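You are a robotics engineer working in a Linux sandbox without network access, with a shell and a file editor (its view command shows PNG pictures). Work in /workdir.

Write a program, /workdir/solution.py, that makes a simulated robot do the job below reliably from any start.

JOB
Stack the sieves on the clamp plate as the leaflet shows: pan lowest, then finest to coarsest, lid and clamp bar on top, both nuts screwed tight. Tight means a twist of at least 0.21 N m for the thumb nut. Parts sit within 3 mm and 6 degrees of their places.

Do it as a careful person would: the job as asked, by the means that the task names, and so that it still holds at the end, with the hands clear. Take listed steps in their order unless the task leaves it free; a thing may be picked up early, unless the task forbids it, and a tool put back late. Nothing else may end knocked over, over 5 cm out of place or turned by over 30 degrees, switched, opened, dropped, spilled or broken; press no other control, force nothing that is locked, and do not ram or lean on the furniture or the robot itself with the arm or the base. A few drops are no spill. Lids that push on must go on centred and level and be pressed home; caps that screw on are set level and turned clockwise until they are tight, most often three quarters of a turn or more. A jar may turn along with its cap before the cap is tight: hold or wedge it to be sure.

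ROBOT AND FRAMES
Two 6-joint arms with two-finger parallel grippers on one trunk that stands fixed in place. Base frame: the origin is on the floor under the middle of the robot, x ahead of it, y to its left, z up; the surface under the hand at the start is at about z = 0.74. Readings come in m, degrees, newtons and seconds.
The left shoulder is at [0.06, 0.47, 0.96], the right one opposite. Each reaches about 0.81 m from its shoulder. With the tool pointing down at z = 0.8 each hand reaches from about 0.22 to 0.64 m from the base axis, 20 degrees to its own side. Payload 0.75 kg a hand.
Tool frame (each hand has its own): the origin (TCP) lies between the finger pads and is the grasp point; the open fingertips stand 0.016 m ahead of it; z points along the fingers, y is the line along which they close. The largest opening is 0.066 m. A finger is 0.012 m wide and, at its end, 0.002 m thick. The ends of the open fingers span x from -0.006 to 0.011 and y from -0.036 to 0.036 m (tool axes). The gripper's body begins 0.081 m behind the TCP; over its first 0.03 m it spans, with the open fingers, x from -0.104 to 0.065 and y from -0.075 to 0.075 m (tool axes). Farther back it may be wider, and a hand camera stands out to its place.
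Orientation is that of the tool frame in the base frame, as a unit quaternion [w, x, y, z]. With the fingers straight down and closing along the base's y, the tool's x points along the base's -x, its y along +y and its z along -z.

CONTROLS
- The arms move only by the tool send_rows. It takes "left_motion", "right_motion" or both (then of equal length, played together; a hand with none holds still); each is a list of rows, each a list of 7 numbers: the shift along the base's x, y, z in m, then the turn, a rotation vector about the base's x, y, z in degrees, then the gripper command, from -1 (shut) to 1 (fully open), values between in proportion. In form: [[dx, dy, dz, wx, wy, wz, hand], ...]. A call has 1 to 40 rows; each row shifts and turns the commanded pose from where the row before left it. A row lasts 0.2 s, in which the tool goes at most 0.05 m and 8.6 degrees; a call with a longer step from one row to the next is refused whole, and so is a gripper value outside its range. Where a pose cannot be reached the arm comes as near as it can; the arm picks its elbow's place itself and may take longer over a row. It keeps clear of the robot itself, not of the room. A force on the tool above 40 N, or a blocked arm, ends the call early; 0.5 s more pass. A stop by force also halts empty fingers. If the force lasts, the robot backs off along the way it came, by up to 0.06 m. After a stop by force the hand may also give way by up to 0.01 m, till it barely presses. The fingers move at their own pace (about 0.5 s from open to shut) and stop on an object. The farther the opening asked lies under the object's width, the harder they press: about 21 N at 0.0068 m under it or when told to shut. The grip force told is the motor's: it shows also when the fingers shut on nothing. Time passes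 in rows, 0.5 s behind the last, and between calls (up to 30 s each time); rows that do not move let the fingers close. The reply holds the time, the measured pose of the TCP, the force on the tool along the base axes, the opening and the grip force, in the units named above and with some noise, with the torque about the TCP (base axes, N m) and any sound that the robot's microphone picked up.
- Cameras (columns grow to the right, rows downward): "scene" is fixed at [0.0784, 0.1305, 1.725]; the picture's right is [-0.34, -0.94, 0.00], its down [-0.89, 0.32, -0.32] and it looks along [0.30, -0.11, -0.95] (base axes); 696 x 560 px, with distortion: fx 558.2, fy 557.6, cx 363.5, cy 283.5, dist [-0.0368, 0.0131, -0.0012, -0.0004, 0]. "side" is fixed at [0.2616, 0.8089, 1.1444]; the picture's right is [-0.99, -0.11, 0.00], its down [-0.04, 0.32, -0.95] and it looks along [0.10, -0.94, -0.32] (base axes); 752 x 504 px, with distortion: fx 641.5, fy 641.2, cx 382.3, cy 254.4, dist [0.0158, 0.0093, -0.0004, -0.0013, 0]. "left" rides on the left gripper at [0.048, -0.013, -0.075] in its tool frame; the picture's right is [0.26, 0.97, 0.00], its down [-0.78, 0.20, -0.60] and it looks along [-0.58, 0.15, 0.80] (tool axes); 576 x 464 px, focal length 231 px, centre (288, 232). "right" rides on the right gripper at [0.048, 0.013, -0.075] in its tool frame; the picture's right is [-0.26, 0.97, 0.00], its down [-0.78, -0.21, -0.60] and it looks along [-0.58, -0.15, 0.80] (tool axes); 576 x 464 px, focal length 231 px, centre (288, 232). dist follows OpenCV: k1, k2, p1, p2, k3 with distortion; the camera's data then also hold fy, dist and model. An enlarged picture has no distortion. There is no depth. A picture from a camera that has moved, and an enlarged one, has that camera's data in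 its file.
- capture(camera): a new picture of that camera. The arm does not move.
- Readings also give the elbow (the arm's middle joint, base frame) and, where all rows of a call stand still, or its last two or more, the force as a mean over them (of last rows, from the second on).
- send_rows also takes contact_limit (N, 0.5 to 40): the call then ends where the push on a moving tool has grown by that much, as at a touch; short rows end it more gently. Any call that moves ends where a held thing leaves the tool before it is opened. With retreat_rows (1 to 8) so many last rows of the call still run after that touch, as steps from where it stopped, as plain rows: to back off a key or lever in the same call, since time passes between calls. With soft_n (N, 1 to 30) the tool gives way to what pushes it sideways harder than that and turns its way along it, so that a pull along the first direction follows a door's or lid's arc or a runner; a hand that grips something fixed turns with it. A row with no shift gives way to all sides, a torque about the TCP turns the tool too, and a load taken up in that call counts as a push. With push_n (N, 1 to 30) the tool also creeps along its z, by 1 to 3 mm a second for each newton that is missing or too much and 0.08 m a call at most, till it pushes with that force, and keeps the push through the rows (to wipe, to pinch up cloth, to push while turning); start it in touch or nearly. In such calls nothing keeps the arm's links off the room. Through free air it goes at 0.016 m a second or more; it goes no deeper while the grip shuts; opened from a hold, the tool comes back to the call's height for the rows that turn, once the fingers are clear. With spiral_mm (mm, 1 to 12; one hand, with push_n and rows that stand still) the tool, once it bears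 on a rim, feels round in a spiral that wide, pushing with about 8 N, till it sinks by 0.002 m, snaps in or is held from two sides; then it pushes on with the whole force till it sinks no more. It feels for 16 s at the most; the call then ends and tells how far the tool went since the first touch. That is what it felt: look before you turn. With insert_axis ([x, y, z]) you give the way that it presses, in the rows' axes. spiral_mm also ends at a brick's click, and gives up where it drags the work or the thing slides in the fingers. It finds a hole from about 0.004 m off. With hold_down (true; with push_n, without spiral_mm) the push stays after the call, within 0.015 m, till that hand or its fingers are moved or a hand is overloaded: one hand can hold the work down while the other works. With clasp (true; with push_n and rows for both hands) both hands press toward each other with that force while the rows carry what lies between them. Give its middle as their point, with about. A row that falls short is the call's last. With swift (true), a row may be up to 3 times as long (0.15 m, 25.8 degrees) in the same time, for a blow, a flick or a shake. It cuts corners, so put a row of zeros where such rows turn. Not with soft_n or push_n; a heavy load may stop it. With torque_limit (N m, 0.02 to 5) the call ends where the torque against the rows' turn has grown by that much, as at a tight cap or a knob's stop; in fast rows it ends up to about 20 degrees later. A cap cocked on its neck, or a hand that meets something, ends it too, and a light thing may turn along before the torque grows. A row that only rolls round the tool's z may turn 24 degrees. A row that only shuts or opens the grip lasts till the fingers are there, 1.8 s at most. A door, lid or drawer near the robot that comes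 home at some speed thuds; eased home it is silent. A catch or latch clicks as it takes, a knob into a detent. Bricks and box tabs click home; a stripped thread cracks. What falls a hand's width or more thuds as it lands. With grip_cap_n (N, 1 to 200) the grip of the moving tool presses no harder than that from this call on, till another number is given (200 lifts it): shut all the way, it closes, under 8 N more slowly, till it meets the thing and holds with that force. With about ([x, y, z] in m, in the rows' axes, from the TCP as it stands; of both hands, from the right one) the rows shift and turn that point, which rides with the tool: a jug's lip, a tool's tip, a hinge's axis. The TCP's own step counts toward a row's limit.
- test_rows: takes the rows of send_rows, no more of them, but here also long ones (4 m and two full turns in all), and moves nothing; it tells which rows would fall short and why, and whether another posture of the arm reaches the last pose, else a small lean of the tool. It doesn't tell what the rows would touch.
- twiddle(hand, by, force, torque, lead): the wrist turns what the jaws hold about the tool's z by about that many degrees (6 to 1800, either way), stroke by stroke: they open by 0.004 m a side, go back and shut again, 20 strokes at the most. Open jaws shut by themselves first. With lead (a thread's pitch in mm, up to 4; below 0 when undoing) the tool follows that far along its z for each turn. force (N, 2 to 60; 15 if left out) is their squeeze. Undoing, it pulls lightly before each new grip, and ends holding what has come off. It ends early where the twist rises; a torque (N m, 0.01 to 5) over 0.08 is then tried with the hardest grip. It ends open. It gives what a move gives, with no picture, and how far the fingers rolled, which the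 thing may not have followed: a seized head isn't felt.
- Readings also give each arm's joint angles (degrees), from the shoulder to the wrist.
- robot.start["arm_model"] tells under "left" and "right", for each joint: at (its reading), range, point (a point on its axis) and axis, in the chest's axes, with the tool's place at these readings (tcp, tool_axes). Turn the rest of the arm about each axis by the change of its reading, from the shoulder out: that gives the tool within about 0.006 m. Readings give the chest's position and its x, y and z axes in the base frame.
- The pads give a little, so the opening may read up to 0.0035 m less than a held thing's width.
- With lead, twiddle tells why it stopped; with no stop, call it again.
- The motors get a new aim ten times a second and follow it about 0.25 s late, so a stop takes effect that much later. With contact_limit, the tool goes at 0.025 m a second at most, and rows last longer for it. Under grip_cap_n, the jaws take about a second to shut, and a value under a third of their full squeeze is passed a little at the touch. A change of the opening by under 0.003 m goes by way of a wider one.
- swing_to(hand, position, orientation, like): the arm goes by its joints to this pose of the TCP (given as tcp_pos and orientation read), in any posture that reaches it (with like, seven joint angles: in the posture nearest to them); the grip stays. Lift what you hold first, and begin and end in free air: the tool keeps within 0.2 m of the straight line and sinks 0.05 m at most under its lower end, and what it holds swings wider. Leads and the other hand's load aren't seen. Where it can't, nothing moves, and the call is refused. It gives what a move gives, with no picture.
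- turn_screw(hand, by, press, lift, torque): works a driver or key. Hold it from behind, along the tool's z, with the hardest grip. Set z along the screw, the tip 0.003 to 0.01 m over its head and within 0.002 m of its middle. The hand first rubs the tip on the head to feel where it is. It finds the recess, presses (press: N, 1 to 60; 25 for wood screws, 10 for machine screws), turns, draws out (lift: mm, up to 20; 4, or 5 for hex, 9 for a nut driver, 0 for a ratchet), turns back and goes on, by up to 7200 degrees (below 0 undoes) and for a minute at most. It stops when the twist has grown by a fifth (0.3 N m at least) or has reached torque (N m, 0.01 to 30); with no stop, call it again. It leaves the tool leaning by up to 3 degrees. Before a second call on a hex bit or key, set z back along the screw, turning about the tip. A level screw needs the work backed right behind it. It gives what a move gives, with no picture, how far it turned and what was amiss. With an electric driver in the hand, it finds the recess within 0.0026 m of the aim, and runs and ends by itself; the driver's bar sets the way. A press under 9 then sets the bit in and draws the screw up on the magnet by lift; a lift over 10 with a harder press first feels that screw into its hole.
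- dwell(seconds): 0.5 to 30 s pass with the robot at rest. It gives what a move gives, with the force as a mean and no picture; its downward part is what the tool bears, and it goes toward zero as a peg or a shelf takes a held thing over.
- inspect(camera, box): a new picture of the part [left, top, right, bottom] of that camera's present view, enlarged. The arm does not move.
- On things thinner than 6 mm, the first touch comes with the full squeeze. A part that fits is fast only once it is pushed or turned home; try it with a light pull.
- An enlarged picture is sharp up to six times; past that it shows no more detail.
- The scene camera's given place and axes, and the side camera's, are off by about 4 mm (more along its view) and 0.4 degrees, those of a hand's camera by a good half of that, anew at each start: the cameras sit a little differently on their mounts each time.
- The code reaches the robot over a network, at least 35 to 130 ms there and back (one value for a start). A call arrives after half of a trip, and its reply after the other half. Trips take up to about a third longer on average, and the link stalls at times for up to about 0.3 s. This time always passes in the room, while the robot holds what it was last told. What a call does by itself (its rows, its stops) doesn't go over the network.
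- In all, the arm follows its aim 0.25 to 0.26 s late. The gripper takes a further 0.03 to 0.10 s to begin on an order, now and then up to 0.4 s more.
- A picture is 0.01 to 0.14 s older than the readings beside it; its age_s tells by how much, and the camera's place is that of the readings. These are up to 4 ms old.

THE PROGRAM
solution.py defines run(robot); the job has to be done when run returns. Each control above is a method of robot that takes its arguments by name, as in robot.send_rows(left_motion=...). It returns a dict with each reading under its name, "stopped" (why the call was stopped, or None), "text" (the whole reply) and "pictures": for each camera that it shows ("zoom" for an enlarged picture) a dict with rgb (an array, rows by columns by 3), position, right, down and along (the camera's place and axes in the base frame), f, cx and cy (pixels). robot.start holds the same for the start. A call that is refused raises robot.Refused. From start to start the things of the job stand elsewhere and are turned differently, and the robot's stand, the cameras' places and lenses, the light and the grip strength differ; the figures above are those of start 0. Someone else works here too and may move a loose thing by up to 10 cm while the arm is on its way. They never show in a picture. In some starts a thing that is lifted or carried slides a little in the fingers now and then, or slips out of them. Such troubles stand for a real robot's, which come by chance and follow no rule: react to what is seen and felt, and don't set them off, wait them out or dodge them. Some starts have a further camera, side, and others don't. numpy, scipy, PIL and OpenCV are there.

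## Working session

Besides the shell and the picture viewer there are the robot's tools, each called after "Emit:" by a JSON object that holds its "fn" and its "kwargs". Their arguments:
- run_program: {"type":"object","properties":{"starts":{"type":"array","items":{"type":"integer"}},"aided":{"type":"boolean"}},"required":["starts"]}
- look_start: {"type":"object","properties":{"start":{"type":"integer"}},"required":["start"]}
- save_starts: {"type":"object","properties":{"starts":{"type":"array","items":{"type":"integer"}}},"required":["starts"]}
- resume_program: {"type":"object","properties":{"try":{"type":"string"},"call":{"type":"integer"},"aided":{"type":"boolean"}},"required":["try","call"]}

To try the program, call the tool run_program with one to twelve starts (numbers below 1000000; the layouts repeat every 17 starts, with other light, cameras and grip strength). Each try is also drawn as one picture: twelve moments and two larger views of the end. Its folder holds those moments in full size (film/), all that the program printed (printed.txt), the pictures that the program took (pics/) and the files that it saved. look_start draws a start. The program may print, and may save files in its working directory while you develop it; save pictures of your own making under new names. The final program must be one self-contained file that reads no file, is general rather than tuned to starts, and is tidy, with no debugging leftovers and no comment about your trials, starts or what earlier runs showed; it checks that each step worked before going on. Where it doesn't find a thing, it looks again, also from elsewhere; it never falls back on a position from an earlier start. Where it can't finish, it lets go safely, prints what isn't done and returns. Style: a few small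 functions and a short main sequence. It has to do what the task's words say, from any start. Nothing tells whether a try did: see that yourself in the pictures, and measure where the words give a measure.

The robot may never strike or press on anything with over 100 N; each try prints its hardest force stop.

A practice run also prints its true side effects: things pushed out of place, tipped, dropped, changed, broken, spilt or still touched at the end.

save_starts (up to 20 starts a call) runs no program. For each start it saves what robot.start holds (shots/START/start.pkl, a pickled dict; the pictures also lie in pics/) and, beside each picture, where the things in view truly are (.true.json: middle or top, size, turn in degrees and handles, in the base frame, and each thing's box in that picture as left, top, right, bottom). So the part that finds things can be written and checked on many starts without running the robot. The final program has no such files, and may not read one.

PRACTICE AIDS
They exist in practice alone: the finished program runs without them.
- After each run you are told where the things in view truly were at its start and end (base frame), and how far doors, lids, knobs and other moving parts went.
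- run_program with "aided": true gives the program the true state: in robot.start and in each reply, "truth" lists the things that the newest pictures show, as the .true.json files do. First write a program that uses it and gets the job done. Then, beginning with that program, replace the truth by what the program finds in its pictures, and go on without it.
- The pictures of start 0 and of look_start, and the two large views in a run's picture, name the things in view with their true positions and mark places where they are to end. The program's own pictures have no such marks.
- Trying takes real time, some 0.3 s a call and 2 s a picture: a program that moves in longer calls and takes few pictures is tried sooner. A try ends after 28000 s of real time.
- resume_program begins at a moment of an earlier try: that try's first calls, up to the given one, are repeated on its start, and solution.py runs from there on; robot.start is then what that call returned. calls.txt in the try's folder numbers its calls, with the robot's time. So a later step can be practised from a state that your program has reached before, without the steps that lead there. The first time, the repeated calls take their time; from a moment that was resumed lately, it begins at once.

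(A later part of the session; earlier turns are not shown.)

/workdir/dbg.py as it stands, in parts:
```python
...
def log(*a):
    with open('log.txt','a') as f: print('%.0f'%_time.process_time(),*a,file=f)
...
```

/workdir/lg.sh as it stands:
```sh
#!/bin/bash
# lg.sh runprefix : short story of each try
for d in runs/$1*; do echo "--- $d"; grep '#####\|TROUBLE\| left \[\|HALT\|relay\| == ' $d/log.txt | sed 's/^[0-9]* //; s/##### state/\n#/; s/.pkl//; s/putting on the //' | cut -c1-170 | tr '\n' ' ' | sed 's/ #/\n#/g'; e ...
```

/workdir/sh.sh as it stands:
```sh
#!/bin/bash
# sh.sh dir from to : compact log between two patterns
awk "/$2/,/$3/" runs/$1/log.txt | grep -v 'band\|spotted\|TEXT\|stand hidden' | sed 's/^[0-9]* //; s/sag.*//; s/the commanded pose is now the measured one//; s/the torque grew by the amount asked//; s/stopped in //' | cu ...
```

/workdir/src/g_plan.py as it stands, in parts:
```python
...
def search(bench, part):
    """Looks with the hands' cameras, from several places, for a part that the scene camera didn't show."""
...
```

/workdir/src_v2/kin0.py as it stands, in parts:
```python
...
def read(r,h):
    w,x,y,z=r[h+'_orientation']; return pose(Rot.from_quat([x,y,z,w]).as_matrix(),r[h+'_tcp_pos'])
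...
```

View /workdir/v/m.png

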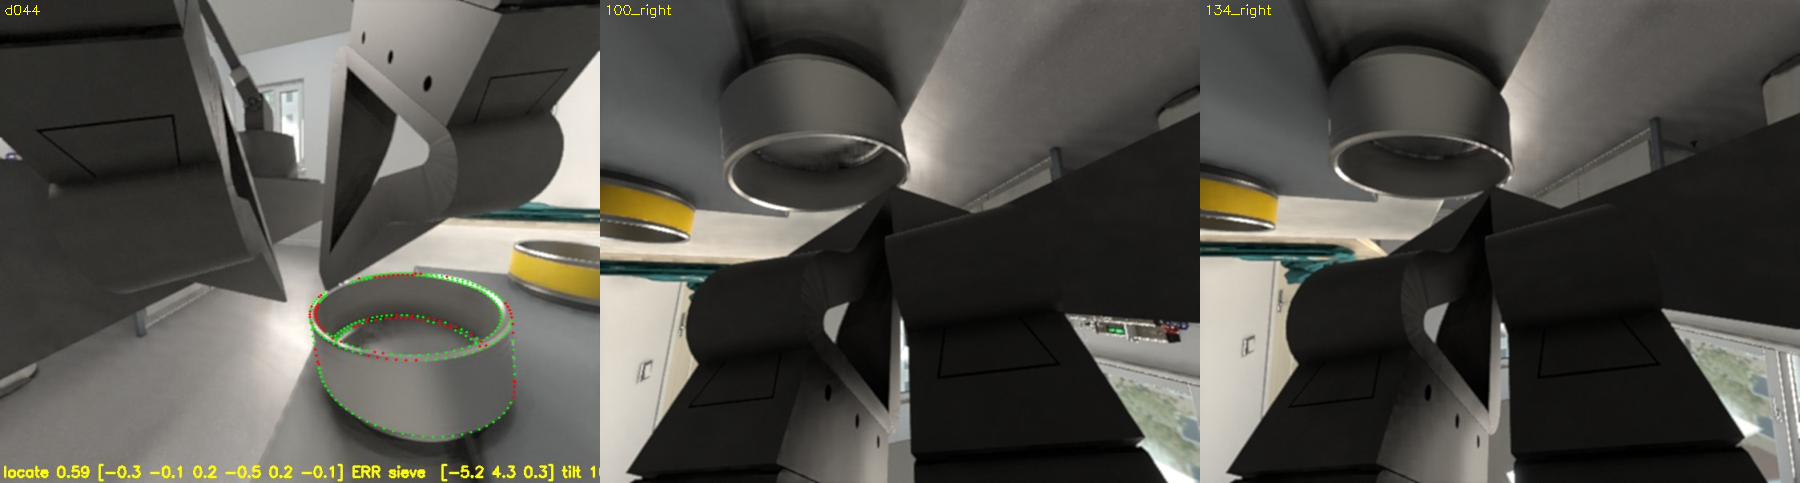

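```bash
cd /workdir && cat > picks.py <<'E'
import sys,re,glob,numpy as np
rows=[]
for d in sorted(sum([glob.glob(f'runs/{a}*') for a in sys.argv[2:]],[])):
    L=open(d+'/log.txt').read().split('\n')
    for i,l in enumerate(L):
        if ' == ' in l: name=l.split('== ')[1]
        if ' shut ' in l and re.search(sys.argv[1],name):
            nx=[x for x in L[i+1:i+5] if 'locate' in x or 'TROUBLE' in x][:2]
            f=lambda x:re.search(r'locate \S+ (\[.*?\])',x)[1] if 'locate' in x else 'TROUBLE'
            rows.append((int(name.split()[-1]),d[5:],name,re.search(r'\[(.*?)\]',L[i-1])[1].split()[2],l.split('] ')[1],*map(f,nx)))
for r in sorted(rows): print(*r[1:])
E
python3 picks.py 'pan|sieve' 037 038 039 | awk '{ if ($0 ~ / (45|50|55|60) /) print }'; python3 picks.py 'pan|sieve' 039 | awk '{ if ($0 ~ / (40|25) /) print }'
```

```text
037_start23 coarsest sieve 1.95 left 45 0.2 0.0025 26.3 [1.2 0.3 0.4 0.9 -0.8 0.0] [-0.5 -0.2 -0.1 -0.0 0.5 0.0]
037_start23 medium sieve 1.89 left 45 -0.4 0.0031 26.4 [0.3 0.9 -0.1 0.1 0.5 -0.1] [0.3 -0.2 0.4 -0.4 -0.8 0.0]
037_start23 pan 2.02 right 45 -0.3 0.0031 25.3 [0.2 -0.6 0.7 -0.8 -0.6 -0.0] [0.0 0.1 -0.1 0.2 -0.1 -0.0]
037_start46 medium sieve 1.83 right 45 1.4 0.002 32.4 [0.7 1.8 2.6 0.5 -2.8 0.0] [0.2 -0.4 -0.0 -0.8 0.2 0.0]
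037_start46 pan 1.97 right 45 -0.3 0.0023 32.6 [-1.4 0.0 2.4 -2.3 1.8 -0.4] [0.1 0.1 -0.3 0.6 -0.4 0.0]
038_start19 pan 2.03 right 45 0.1 0.0025 32.8 [0.3 0.8 2.4 -0.1 -2.2 0.0] [0.7 -0.1 0.1 -0.5 -0.6 0.0]
038_start20 pan 1.97 left 45 1.5 0.0028 33.5 [-0.5 0.2 2.2 -0.0 0.6 0.0] [0.1 -0.0 -0.1 0.3 -0.1 -0.0]
038_start30 medium sieve 1.93 right 45 1.3 0.003 33.0 [1.1 1.4 1.2 0.8 -1.2 -0.0] [-0.1 0.0 -0.2 -0.3 0.2 0.0]
038_start30 pan 1.98 right 45 0.8 0.0031 32.9 [0.1 -0.1 1.2 -1.6 -0.1 0.0] [0.2 -0.5 -0.3 -0.3 -0.3 0.0]
038_start33 pan 1.96 left 45 0.7 0.0032 23.9 [1.7 1.8 0.7 1.8 -1.8 -0.0] [0.1 -0.1 -0.5 0.9 0.7 -0.0]
039_start18 finest sieve 1.98 right 45 0.4 0.0025 26.1 [-0.7 -0.9 2.6 -1.9 2.7 -0.0] [0.2 -0.1 -0.2 -0.2 -0.2 0.0]
039_start18 pan 1.98 right 45 0.3 0.0026 26.8 [0.2 -0.5 2.5 0.4 0.7 0.0] [-0.0 -0.1 -0.2 -0.2 -0.1 0.0]
039_start20 pan 1.97 left 45 1.4 0.0023 33.2 [-0.6 -0.2 2.5 -0.6 -0.4 0.0] [-0.2 0.2 -0.1 0.5 0.2 -0.0]
039_start25 pan 1.97 left 45 1.4 0.0024 33.3 [1.3 2.2 1.4 1.4 -0.3 -0.0] [-0.8 0.1 -0.1 0.9 1.2 -0.0]
039_start26 finest sieve 1.98 right 45 0.8 0.0029 23.9 [0.7 0.3 1.0 -0.1 0.7 0.1] [0.2 0.4 -0.0 0.6 -0.5 -0.0]
039_start26 pan 1.98 right 45 -0.2 0.0028 23.9 [-0.5 -0.1 1.3 -1.4 -1.8 0.0] [0.2 -0.1 -0.4 0.0 -0.0 -0.0]
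039_start27 finest sieve 1.97 right 45 0.5 0.0022 28.4 [0.1 -0.2 0.3 0.1 -1.2 -0.0] [0.3 -0.4 0.8 -0.8 -1.0 0.0]
039_start27 pan 1.99 right 45 0.3 0.0026 27.6 [-0.7 -0.3 0.5 -1.3 0.1 -0.0] [-0.1 0.3 -0.3 0.6 0.1 -0.0]
039_start28 pan 1.99 right 45 -0.4 0.0033 29.7 [0.3 -0.1 1.8 0.4 1.6 0.0] [1.7 -0.9 0.5 -1.6 -2.6 -0.0]
039_start31 pan 1.97 right 45 1.3 0.0026 33.1 [1.5 -0.4 1.3 -0.2 1.4 -0.0] [0.8 0.3 -0.6 0.2 -0.6 -0.0]
039_start32 pan 1.74 right 45 -1.1 0.0032 33.1 TROUBLE TROUBLE
039_start38 pan 1.97 left 45 0.5 0.0028 33.6 [1.1 1.0 2.2 2.1 0.1 0.0] [-0.7 0.3 -0.6 1.2 1.8 -0.0]
039_start40 coarsest sieve 1.94 left 45 0.3 0.0026 33.5 [1.1 0.1 1.2 1.0 -0.1 0.0] [0.9 -0.3 -0.9 0.3 0.2 -0.0]
039_start40 medium sieve 1.67 left 45 0.6 0.0033 33.1 [-0.3 1.2 1.1 -0.0 0.7 -0.2] [0.4 -0.3 0.0 -0.4 -0.7 0.0]
039_start40 pan 2.03 right 45 -0.8 0.003 32.9 [0.8 1.3 0.6 0.1 -2.1 0.0] [-0.2 0.0 -0.2 0.6 -0.3 -0.0]
039_start63 coarsest sieve 1.99 right 45 -0.4 0.0023 33.0 [2.1 1.8 2.1 3.6 -2.7 0.0] [3.2 3.6 -1.4 4.6 -5.6 -0.0]
039_start63 medium sieve 1.79 right 45 0.6 0.0025 33.3 [0.5 0.6 1.2 1.5 0.2 0.0] [-0.8 -0.5 0.1 -1.1 0.5 0.0]
039_start63 pan 1.97 right 45 -0.8 0.0033 33.0 [0.5 1.0 2.4 0.0 1.1 0.0] [0.6 -0.6 0.2 -1.7 -1.9 -0.0]
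039_start26 finest sieve 2.01 left 50 0.1 0.0024 23.8 [1.0 -1.3 1.3 0.9 -3.6 0.1] [0.0 0.0 -0.2 0.1 0.2 -0.0]
039_start32 pan 1.68 right 50 0.2 0.0037 33.2 TROUBLE TROUBLE
038_start30 coarsest sieve 1.85 left 55 -0.0 0.003 33.4 [0.7 -0.9 2.5 -3.3 -2.0 -0.0] [0.1 0.1 -1.3 0.8 1.2 0.0]
039_start38 medium sieve 1.43 left 25 -0.5 0.0015 33.2 [0.5 0.7 0.5 1.1 0.6 0.2] [0.2 -0.4 0.1 -0.9 -0.7 0.0]
039_start18 coarsest sieve 2.07 left 40 1.3 0.0022 26.4 [1.0 -0.3 0.0 0.7 -0.6 -0.0] [0.1 -0.3 -0.1 -0.4 -0.2 0.0]
039_start20 coarsest sieve 2.13 left 40 0.0 0.0027 32.5 [0.3 -0.7 0.4 -0.4 -0.0 -0.0] [0.2 0.4 0.2 0.1 -0.1 -0.0]
039_start20 fine sieve 2.07 right 40 0.6 0.0027 33.7 [2.2 0.1 0.6 -1.4 -0.4 0.0] [0.2 0.4 0.9 1.1 -1.4 -0.0]
039_start20 finest sieve 2.0 right 40 1.1 0.0026 33.3 [2.1 -2.7 0.4 -2.2 -1.2 -0.0] [0.3 0.1 -0.0 -0.4 -0.5 0.0]
039_start24 fine sieve 2.0 right 40 0.8 0.0026 32.7 [0.1 -0.8 2.0 -0.4 0.8 -0.0] [0.1 0.3 -0.1 0.3 -0.1 -0.0]
039_start24 finest sieve 2.0 right 40 0.2 0.0018 32.8 [-0.3 -0.2 1.0 0.3 1.3 -0.0] [0.5 0.1 0.8 -0.1 -1.6 0.0]
039_start24 pan 1.22 left 40 -0.2 0.0022 33.3 [0.2 -0.8 -0.1 1.7 0.4 0.3]
039_start24 pan 1.22 left 40 0.1 0.0028 33.2 [-0.6 -0.1 1.2 0.5 0.2 -0.0] [0.5 -0.4 -0.7 -0.4 0.1 0.0]
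039_start25 finest sieve 2.01 right 40 1.3 0.0025 32.8 [1.6 -1.6 -0.1 -0.8 -0.3 -0.1] [0.2 -0.1 -0.7 -0.6 0.3 0.0]
039_start26 coarsest sieve 2.05 left 40 0.4 0.0027 23.9 [0.1 -2.3 -0.8 -0.7 0.1 -0.0] [0.1 -0.1 -0.2 -0.0 0.0 0.0]
039_start26 medium sieve 1.97 left 40 -1.2 0.0034 23.8 [-1.6 0.5 0.4 -0.6 1.3 0.0] [0.8 0.1 -0.5 0.3 -0.4 0.0]
039_start27 medium sieve 1.98 left 40 -0.5 0.003 28.0 [0.4 1.6 0.7 1.4 0.0 -0.0] [-0.7 -0.5 0.4 -0.6 0.1 0.0]
039_start28 coarsest sieve 2.07 left 40 -0.1 0.0026 29.0 [1.1 -1.1 0.0 -0.7 -0.5 -0.0] [0.3 -0.9 -0.4 -0.6 -0.2 0.0]
039_start28 finest sieve 1.98 right 40 0.0 0.0025 28.8 [0.1 -0.5 2.3 -1.5 -1.7 0.0] [1.3 0.5 -1.1 1.1 0.3 0.0]
039_start28 medium sieve 1.99 left 40 1.1 0.0027 29.1 [1.3 2.0 0.9 0.5 0.7 0.0] [-0.5 -0.3 0.4 -0.7 0.1 0.0]
039_start31 fine sieve 1.98 right 40 0.0 0.0031 32.7 [-0.1 -1.7 1.6 -1.1 0.5 0.0] [-0.1 -0.2 -0.7 -0.9 0.9 0.0]
039_start31 finest sieve 2.06 right 40 1.1 0.0018 32.7 [1.4 -0.1 1.2 -2.2 -0.5 0.0] [0.1 0.3 0.0 0.4 -0.3 -0.0]
039_start38 coarsest sieve 2.21 right 40 -1.2 0.0026 33.2 [2.0 0.8 -0.3 0.1 -1.1 0.1] [-0.1 0.6 0.9 1.2 -1.0 -0.0]
039_start38 finest sieve 2.01 right 40 -0.8 0.0023 33.3 [-0.2 -1.9 0.5 -1.2 1.3 -0.0] [0.2 0.1 1.1 -0.3 -1.5 -0.0]
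039_start40 finest sieve 2.01 right 40 -0.2 0.0019 32.4 [0.3 -0.2 0.0 0.4 1.2 0.2] [0.1 0.1 -0.1 -0.2 -0.2 0.0]
039_start63 finest sieve 2.0 right 40 -0.0 0.0026 33.1 [0.5 -0.6 1.2 -0.3 -0.3 -0.0] [0.1 -0.4 0.4 -0.8 -1.0 -0.0]
```

```bash
cd /workdir && ./sh.sh 039_start38 'putting on the coarsest' 'end t=' 420 | grep -v 'ERR thumb' | cut -c1-900; grep stalled runs/039_start38/log.txt | grep -o "('clamp bar[^)]*)"; grep stalled runs/039_start38/log.txt | tail -1 | grep -o "('sieve clamp.*"
```

```text
##### state379.pkl putting on the coarsest sieve t= None 20:08:25;== coarsest sieve 2.09 left 35
d087 0.73 [-0.1 0.6 2.8 0.3 -0.5 0.0] ERR coarse [0.1 -11.8 0.3] tilt 0.2/0
d088 0.69 [0.4 0.0 -0.3 -0.4 -0.5 0.0] ERR coarse [0.4 -11.6 -0.0] tilt 0.6/0;at grasp [-0.4 0.2 -1.4 -0.1 -0.1 -0.2];shut [-0.6 0.3 -1.6 -0.2 0.1 -0.1] 0.0019 32.3
d089 0.74 [-0.1 1.5 1.8 3.0 -0.8 0.0] ERR coarse [-0.1 -11.1 -0.4] tilt 2.7/3
d090 sight 0.86 [-0.0 -0.2 0.1 0.0 0.0 -0.0] vague 0.39 
d091 0.68 [0.5 0.1 0.5 0.5 -1.0 -0.0] ERR coarse [-0.9 -12.1 -0.6] tilt 1.1/1;above [1.1 -0.5 9.4 -3.8 -3.6 -0.7];[1.1 -0.5 9.4];[1.5 -0.7 2.8];[1.5 -0.9 3.2];[1.2 -1.3 3.3];[1.0 -2.0 3.5];[0.3 -1.5 4.1];[0.2 -0.7 4.9];[-0.2 0.1 5.3];[0.5 -0.5 4.1];[-0.1 -0.2 4.7];[0.0 -0.3 5.3];[-0.5 0.1 6.3];[-0.1 -0.3 6.5];[0.3 -0.7 7.4];[-0.6 -0.0 7.7];[-0.1 -1.1 8.2];[-0.6 -0.5 8.9];[0.4 -1.5 9.0];[-0.4 0.7 9.9];[-0.3 0.7 10.5]
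d092 0.72 [-0.5 2.1 0.7 4.3 1.2 1.0] ERR coarse [-0.6 -12.7 -0.3] tilt 16.9/16;stalled [('sieve pan', [0.537, 0.005, 0.785], 0), ('finest sieve', [0.536, 0.005, 0.811], 0), ('fine sieve', [0.536, 0.006, 0.837], 0), ('medium sieve', [0.536, 0.006, 0.863], 0), ('coarse sieve', [0.
d093 sight 0.85 [-0.0 0.3 0.1 -0.0 0.0 0.0] vague 0.43 
d094 0.69 [-1.5 1.6 0.3 3.2 2.9 -0.0] ERR coarse [-0.9 -12.3 -0.4] tilt 4.0/4;above [-0.1 0.2 3.6 -3.7 -3.3 -0.9];[-0.1 0.2 3.6];[2.0 -1.7 2.8];[0.7 -0.1 2.8];[1.7 -1.3 2.6]
d095 0.65 [-0.6 1.4 0.6 1.0 -1.5 0.2] ERR coarse [-1.2 -12.3 0.1] tilt 8.1/8;left [1.1 -1.3 3.3] 8.1;TROUBLE the coarsest sieve doesn't sit properly attempt>put_on>place
d096 0.67 [0.1 -0.3 0.5 -0.3 0.0 -0.1];stand moved 0.41321484248752116
d097 0.27 [-1.0 0.8 -1.2 4.3 0.9 -0.0] ERR sieve  [-7.2 -19.6 -1.2] tilt 4.3/0
d098 0.26 [-1.5 4.2 1.1 7.5 -0.6 0.1] ERR sieve  [-8.2 -20.7 2.0] tilt 5.5/0
d099 0.26 [-1.0 0.6 -0.8 3.6 0.1 0.0] ERR sieve  [-7.5 -19.7 -0.7] tilt 3.6/0
d100 0.25 [0.1 5.8 -0.9 11.4 -3.6 0.8] ERR sieve  [-7.5 -20.2 -0.0] tilt 4.0/0
d101 0.79 [-0.7 -0.4 -0.4 -1.1 0.5 0.0] ERR sieve  [1.0 -13.3 -2.3] tilt 1.2/0
d102 0.79 [-0.8 1.2 -0.2 11.7 0.5 -0.1] ERR sieve  [0.9 -13.4 -1.9] tilt 1.4/0
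d103 0.14 [-1.8 -0.1 -0.1 -0.7 -1.1 -0.0] ERR sieve  [-285.2 358.0 -8.1] tilt 1.3/0
d104 0.12 [-2.0 -0.9 -0.1 -0.1 -1.2 0.0] ERR sieve  [-285.4 357.0 -8.1] tilt 1.2/0
d105 0.24 [-0.4 7.9 0.6 -0.2 -0.1 -0.0] ERR sieve  [-280.4 378.7 -9.4] tilt 0.2/0
d112 0.04 [-1.8 -1.7 -0.1 -0.1 -0.8 0.0] ERR clamp  [-269.1 211.9 -7.1] tilt 0.8/0
d113 0.03 [1.1 0.1 0.0 -0.0 -0.2 -0.0] ERR clamp  [-266.1 213.7 -7.0] tilt 0.2/0
d114 0.03 [-1.7 0.8 0.0 0.0 -0.0 -0.0] ERR clamp  [-268.8 219.2 -9.0] tilt 0.0/0
d115 0.68 [-0.2 -0.4 -0.6 -0.5 -1.0 -0.4] ERR clamp  [-0.7 -11.2 -0.6] tilt 1.1/0
d124 0.72 [-0.6 -0.7 2.1 -1.0 -0.9 -0.1] ERR coarse [-2.0 -11.7 2.1] tilt 9.4/10
d125 0.70 [0.4 0.4 -0.0 0.1 -0.5 0.1] ERR coarse [-1.7 -11.4 2.1] tilt 9.8/10;at grasp [-0.4 0.8 -1.2 -0.1 -0.1 0.1];shut [1.0 -0.4 -0.8 0.0 -0.0 0.1] 0.0026 33.2
d126 0.74 [2.0 0.8 -0.3 0.1 -1.1 0.1] ERR coarse [-2.1 -11.5 2.2] tilt 10.5/10
d127 sight 0.84 [0.2 0.3 -0.4 0.1 0.0 -0.0] vague 0.46 
d128 0.72 [-0.1 0.6 0.9 1.2 -1.0 -0.0] ERR coarse [-1.4 -11.2 2.2] tilt 1.1/1;above [0.6 0.4 12.4 0.1 -0.4 0.2];[0.6 0.4 12.4];[0.4 0.8 6.9];[-0.7 0.2 4.3];[-0.1 1.4 5.2];[0.5 0.8 2.8];[0.9 1.2 2.4];[-0.8 -0.4 2.4]
d129 0.73 [-1.2 -0.4 -0.6 0.4 0.5 0.0] ERR coarse [-1.4 -11.9 1.8] tilt 0.7/0;left [-2.0 -0.8 1.8] 0.7
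##### state501.pkl putting on the lid t= None 20:13:54;== lid 2.06 left 35
d130 0.87 [0.6 1.9 2.3 1.0 -1.1 0.0] ERR sieve  [1.3 -11.7 0.0] tilt 0.6/0
d131 0.86 [-0.2 -0.1 0.2 -0.0 0.1 -0.0] ERR sieve  [1.2 -11.8 0.2] tilt 0.6/0;at grasp [0.2 -0.2 -1.3 -0.1 0.1 -0.2];shut [0.4 -0.0 -0.9 -0.0 -0.0 -0.3] 0.0164 32.8
d132 0.75 [-0.0 -0.2 0.7 -0.9 1.3 -0.0] ERR sieve  [1.0 -11.9 0.4] tilt 1.1/1
d133 sight 0.82 [0.0 -0.1 0.2 0.0 0.0 -0.0] vague 0.99 
d134 0.65 [-0.7 0.7 -0.0 2.6 2.1 -0.0] ERR sieve  [-1.4 -11.8 0.1] tilt 3.5/3;above [-0.2 -0.1 3.9 -3.0 -3.1 -0.6];[-0.2 -0.1 3.9];[1.5 -1.1 3.6];[0.3 -0.5 4.2];[0.0 0.1 4.1];[1.3 -1.6 3.8]
d135 0.72 [0.0 0.2 0.3 0.6 -0.0 0.1] ERR sieve  [-1.2 -12.2 0.4] tilt 7.8/8;stalled [('sieve pan', [0.537, 0.005, 0.785], 0), ('finest sieve', [0.536, 0.005, 0.811], 0), ('fine sieve', [0.535, 0.005, 0.837], 0), ('medium sieve', [0.535, 0.005, 0.863], 0), ('coarse sieve', [0.
d136 sight 0.85 [0.0 0.2 -0.1 -0.0 -0.0 -0.0] vague 0.65 
d137 0.69 [-0.3 1.0 1.2 -0.3 -2.6 0.0] ERR sieve  [-2.1 -11.2 1.4] tilt 2.1/0;above [-0.6 -0.4 4.0 -3.5 -3.5 -0.9];[-0.6 -0.4 4.0];[0.8 -0.4 2.8];[0.7 -0.9 1.5];[0.1 0.1 1.6];[-0.1 0.1 1.6]
d138 0.73 [0.0 -0.2 -2.2 3.8 4.9 -0.0] ERR sieve  [-0.7 -12.3 -0.7] tilt 1.8/0;left [-0.1 -1.6 -0.6] 1.8
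##### state564.pkl putting on the clamp bar t= None 20:16:34;== clamp bar 1.75 left 55
d139 sight 0.62 [0.3 -0.6 -0.2 0.0 0.0 -0.0] vague 0.65 
d140 0.91 [-0.8 -1.0 -0.3 0.3 1.8 0.1] ERR clamp  [-1.3 -12.2 -0.9] tilt 0.8/0
d141 0.85 [-0.1 1.0 0.5 -0.0 -0.1 -0.0] ERR clamp  [-1.4 -11.2 -0.4] tilt 0.7/0;at grasp [-0.0 0.5 -1.0 -0.2 -0.5 0.1];shut [-0.4 0.2 -0.6 -0.3 -0.5 0.0] 0.035 32.9
d142 0.84 [-0.0 -1.7 1.5 0.3 -0.6 0.1] ERR clamp  [-1.4 -11.0 -0.4] tilt 0.3/0
d143 0.80 [-0.0 0.1 0.0 0.0 0.0 -0.0] ERR clamp  [-1.4 -12.2 -0.1] tilt 0.1/0;above [-0.6 -0.7 14.8 -3.8 -4.7 -0.1];[-0.6 -0.7 14.8];[-0.2 -0.5 10.6];[-0.3 -1.0 8.5];[-0.3 -0.8 6.3];[-0.1 -1.0 5.5];[0.1 -1.0 5.5];[0.2 -1.1 5.4];[-0.0 -1.0 5.4];[-0.3 -1.3 5.5]
d144 0.74 [0.6 0.2 1.7 3.8 0.8 0.4] ERR sieve  [-0.3 -10.2 5.0] tilt 8.1/0;stalled [('sieve pan', [0.537, 0.005, 0.785], 0), ('finest sieve', [0.536, 0.005, 0.811], 0), ('fine sieve', [0.537, 0.005, 0.837], 0), ('medium sieve', [0.537, 0.004, 0.863], 0), ('coarse sieve', [0.
d145 0.93 [1.9 -0.2 1.4 4.0 0.7 1.2] ERR clamp  [0.5 -12.3 1.7] tilt 3.7/5;above [-1.3 1.1 18.5 -2.0 -3.4 -0.5];[-1.3 1.1 18.5];[-0.4 -0.3 17.8];[-0.3 -0.8 17.1];[-0.7 -0.3 13.5];[0.3 -0.3 13.5];[0.4 -0.2 13.4];[1.1 0.3 7.7];[1.2 0.1 7.5];[1.3 0.2 6.6];[1.6 -0.0 5.9];[1.9 0.1 5.9];[-1.2 0.4 6.9];[1.0 0.4 6.5];[2.0 0.6 6.2];[0.5 0.5 7.0];[1.7 0.9 6.8];[1.8 1.1 6.7];[2.1 1.0 6.8];[2.0 0.9 7.1]
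d146 0.53 [-1.1 -2.1 -5.5 2.5 4.3 1.5] ERR sieve  [0.4 -11.6 -0.5] tilt 12.3/0;stalled [('sieve pan', [0.536, 0.006, 0.785], 0), ('finest sieve', [0.536, 0.005, 0.811], 0), ('fine sieve', [0.536, 0.005, 0.837], 0), ('medium sieve', [0.537, 0.005, 0.863], 0), ('coarse sieve', [0.;HALT the left arm fell short [28.6, 41.0, 0.0, 71.5, 88.2, 48.8, -105.9] [18.8, -9.3, -16.5];TROUBLE the left arm fell short attempt>put_on>place>seat>travel>go>follow>halt;HALT the left arm fell short [28.8, 35.2, 0.0, 61.9, 82.1, 50.7, -92.7] [0.5, 0.7, -0.9];TROUBLE the left arm fell short attempt>clear_hands>lift>release>move>follow>halt
d147 0.66 [-0.4 0.4 1.0 -0.4 0.1 0.1];stand moved 0.6975821789230832
d148 0.29 [0.6 -2.5 -0.4 0.3 0.1 -2.4] ERR sieve  [75.3 -14.1 -31.4] tilt 0.3/0
d149 0.51 [1.6 -7.0 0.2 0.5 0.1 2.6] ERR sieve  [72.4 7.1 -30.8] tilt 0.5/0
##### state654.pkl end t= None 20:20:10;
('clamp bar', [0.536, 0.006, 0.942], 7)
('clamp bar', [0.536, 0.006, 0.942], 6)
('sieve clamp plate', [0.537, 0.005, 0.851], 0), ('sieve kit board', [0.507, 0.005, 0.749], 0)] [0.5357, -0.007, 0.768]
```

```bash
cd /workdir && grep -n '^l' runs/039_start38/trace.txt | awk -F'|' '{split($3,a," "); m=0; for(i in a) {v=a[i]<0?-a[i]:a[i]; if (v>m) m=v}; if (m>2.5) print}' | cut -c1-210 | head -60; ./lg.sh 039_start38 | cut -c1-200
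```

```text
13:l -65.70 17.37 103.06 38.89 35.71 -72.44 | -24.32 3.74 23.61 61.63 -37.59 -124.68 | -0.70 -0.35 1.00 2.97 -0.28 -2.63 | -2.46 0.53 0.50 | -0.30 -2.29 2.11 -0.48 -1.84 0.39
176:l -46.49 59.94 26.39 -2.52 70.85 -5.35 | 0.07 0.31 -0.08 0.00 0.00 -0.00 | -0.03 0.79 -2.69 0.18 1.51 0.10 | 1.35 -1.15 6.40 | 1.98 -4.36 13.61 -0.37 -1.71 0.35
213:l -46.39 55.41 34.44 -2.90 66.07 -5.06 | -0.11 0.10 0.27 0.00 -0.00 -0.00 | 0.10 0.85 -2.95 0.11 1.79 0.10 | 2.72 -0.89 7.19 | 4.06 -3.92 10.65 -0.20 -1.64 0.38
214:l -46.46 55.95 32.49 -2.79 67.86 -4.96 | -0.17 -0.32 0.99 -0.00 -0.00 0.00 | 0.17 1.68 -5.03 -0.04 3.05 0.08 | 3.48 -1.29 9.60 | 4.06 -3.92 10.65 -0.20 -1.64 0.38
215:l -46.49 56.75 28.99 -2.84 70.90 -4.88 | -0.19 -0.88 1.54 -0.00 -0.00 0.00 | 0.15 2.95 -7.46 0.11 4.26 -0.15 | 3.87 -1.37 9.09 | 4.06 -3.92 10.65 -0.20 -1.64 0.38
216:l -46.55 59.13 22.99 -2.72 75.16 -5.03 | -0.20 -0.57 1.46 -0.00 0.00 0.00 | 0.22 2.44 -5.70 -0.12 2.84 0.11 | 3.33 -0.49 5.08 | 4.06 -3.92 10.65 -0.20 -1.64 0.38
218:l -46.61 61.24 17.70 -2.65 78.48 -4.83 | -0.26 -0.07 1.04 0.00 -0.00 -0.00 | 0.26 1.35 -3.73 -0.05 1.70 0.26 | 3.19 0.72 6.27 | 4.06 -3.92 10.65 -0.20 -1.64 0.38
221:l -46.54 64.74 15.26 -2.84 78.14 -4.40 | 0.05 -1.84 4.04 0.01 -3.53 -0.04 | -0.05 -0.57 2.78 0.12 -1.18 0.15 | -1.69 1.55 -9.79 | 4.06 -3.92 10.65 -0.20 -1.64 0.38
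224:l -46.70 65.29 16.08 -1.93 77.15 -5.14 | 0.03 -0.14 0.24 0.00 -0.00 0.00 | -0.18 -1.67 3.57 0.64 -1.76 -0.54 | -0.88 1.03 -1.50 | 4.06 -3.92 10.65 -0.20 -1.64 0.38
225:l -46.92 64.45 18.63 -1.29 75.39 -5.68 | -0.03 0.82 -1.02 0.00 -0.00 -0.00 | -0.07 -1.69 2.92 0.65 -1.55 -0.62 | 0.58 1.36 2.70 | 4.06 -3.92 10.65 -0.20 -1.64 0.38
228:l -47.40 65.57 11.77 0.12 81.37 -6.14 | -0.00 2.92 -10.76 -0.10 7.82 0.51 | -0.10 -2.00 5.41 0.09 -2.42 -0.07 | -2.26 1.25 -8.39 | 4.06 -3.92 10.65 -0.20 -1.64 0.38
325:l -43.94 33.53 79.01 -24.72 19.20 24.01 | 0.11 0.09 0.63 0.00 0.00 -0.00 | -0.10 -0.19 -0.01 -1.82 -1.13 2.66 | 1.14 -2.91 5.64 | 7.39 -3.16 20.00 -1.58 -2.54 1.09
330:l -44.12 32.35 82.55 -30.90 13.77 32.53 | 0.04 0.09 0.43 0.00 0.00 -0.00 | -0.13 -0.12 0.14 -2.38 -1.26 2.77 | 1.09 -2.11 4.05 | 7.39 -3.16 20.00 -1.58 -2.54 1.09
331:l -44.17 30.15 81.16 -27.99 15.84 29.60 | -0.00 -2.03 -1.84 6.62 3.43 -6.86 | 0.06 0.51 0.65 -2.60 -1.47 2.83 | 1.26 0.20 -6.17 | 7.39 -3.16 20.00 -1.58 -2.54 1.09
336:l -44.38 41.71 44.83 -10.96 58.15 2.78 | 0.03 -0.26 -1.18 -0.14 1.25 -0.30 | -0.02 -0.64 2.51 -0.42 -2.39 0.35 | -0.40 -0.32 -5.86 | 4.74 -2.21 20.00 -1.83 -2.66 0.81
352:l 21.08 -28.57 120.53 -3.61 86.89 17.29 | 64.82 -52.06 29.70 21.93 66.78 -5.01 | 1.77 0.34 -2.20 -2.54 2.24 0.57 | 1.85 -1.69 11.03 | 7.05 -3.91 20.00 -1.26 -2.02 1.15
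387:l -43.15 39.82 49.40 -3.40 53.14 -1.14 | -14.73 36.47 -59.46 -33.00 10.64 60.64 | -0.28 2.26 -3.13 1.23 2.72 -0.29 | 1.49 -1.45 -9.01 | 4.94 -4.61 20.00 0.47 -2.03 0.56
389:l -43.29 39.97 45.71 -3.57 57.50 -1.02 | -0.01 -0.07 -9.43 0.01 9.50 -0.02 | -0.00 -0.43 2.59 -0.12 -3.08 0.20 | 1.28 -1.22 -7.57 | 5.88 -3.07 20.00 -1.87 -3.12 0.88
409:l -43.11 37.11 51.95 -3.79 50.22 -1.40 | -0.01 -0.79 -8.17 0.05 8.96 -0.08 | -0.01 -0.60 2.55 -0.19 -2.22 0.20 | -1.19 0.79 -7.18 | 5.60 -1.98 20.00 -1.68 -2.74 0.71
458:l -28.92 41.79 64.92 -75.75 51.66 97.03 | -0.00 -1.90 -1.68 2.65 1.01 -4.33 | -0.03 0.44 0.97 -1.23 -0.36 2.74 | -0.80 0.00 -8.54 | 5.20 -1.56 20.00 -1.97 -2.49 0.76
490:l -28.58 37.78 70.47 -88.21 49.53 104.48 | -0.00 -3.97 -2.90 5.66 0.30 -8.89 | -0.02 3.14 1.19 -0.23 -0.81 1.53 | 1.80 0.86 -43.40 | 4.64 -4.28 20.00 -2.13 -1.55 1.14
492:l -28.70 36.23 65.55 -82.34 50.30 94.86 | -0.00 -1.40 -2.61 3.19 0.67 -5.08 | -0.12 -0.95 -3.72 0.31 0.47 -2.26 | 0.86 -3.02 37.03 | 0.00 0.00 0.00 0.00 0.00 0.00
--- runs/039_start38

#0 finding the kit t= None 19:52:14 
#66 pan t= None 19:56:13 == pan 1.97 left 45 left [0.3 -0.2 -0.3] 0.5 
#102 finest sieve t= None 19:57:41 == finest sieve 2.01 right 40 left [-0.4 0.6 0.4] 0.5 
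#144 fine sieve t= None 19:59:09 == fine sieve 1.26 right 35 relay 2.0066935966852455 [[ 1.    0.    0.    0.45] left [-0.4 0.3 0.4] 0.6 
#201 medium sieve t= None 20:01:17 == medium sieve 1.43 left 25 left [-1.7 -0.9 -0.5] 0.2 
#332 coarse sieve t= None 20:06:38 == coarse sieve 2.14 right 35 left [-0.4 -0.2 2.0] 0.4 
#379 coarsest sieve t= None 20:08:25 == coarsest sieve 2.09 left 35 left [1.1 -1.3 3.3] 8.1 TROUBLE the coarsest sieve doesn't sit properly attempt>put_on>place == coarsest sieve 2.21 right 40 left [-
#501 lid t= None 20:13:54 == lid 2.06 left 35 left [-0.1 -1.6 -0.6] 1.8 
#564 clamp bar t= None 20:16:34 == clamp bar 1.75 left 55 HALT the left arm fell short [28.6, 41.0, 0.0, 71.5, 88.2, 48.8, -105.9] [18.8, -9.3, -16.5] TROUBLE the left arm fell short attempt>put_on>pl
#654 end t= None 20:20:10 
```

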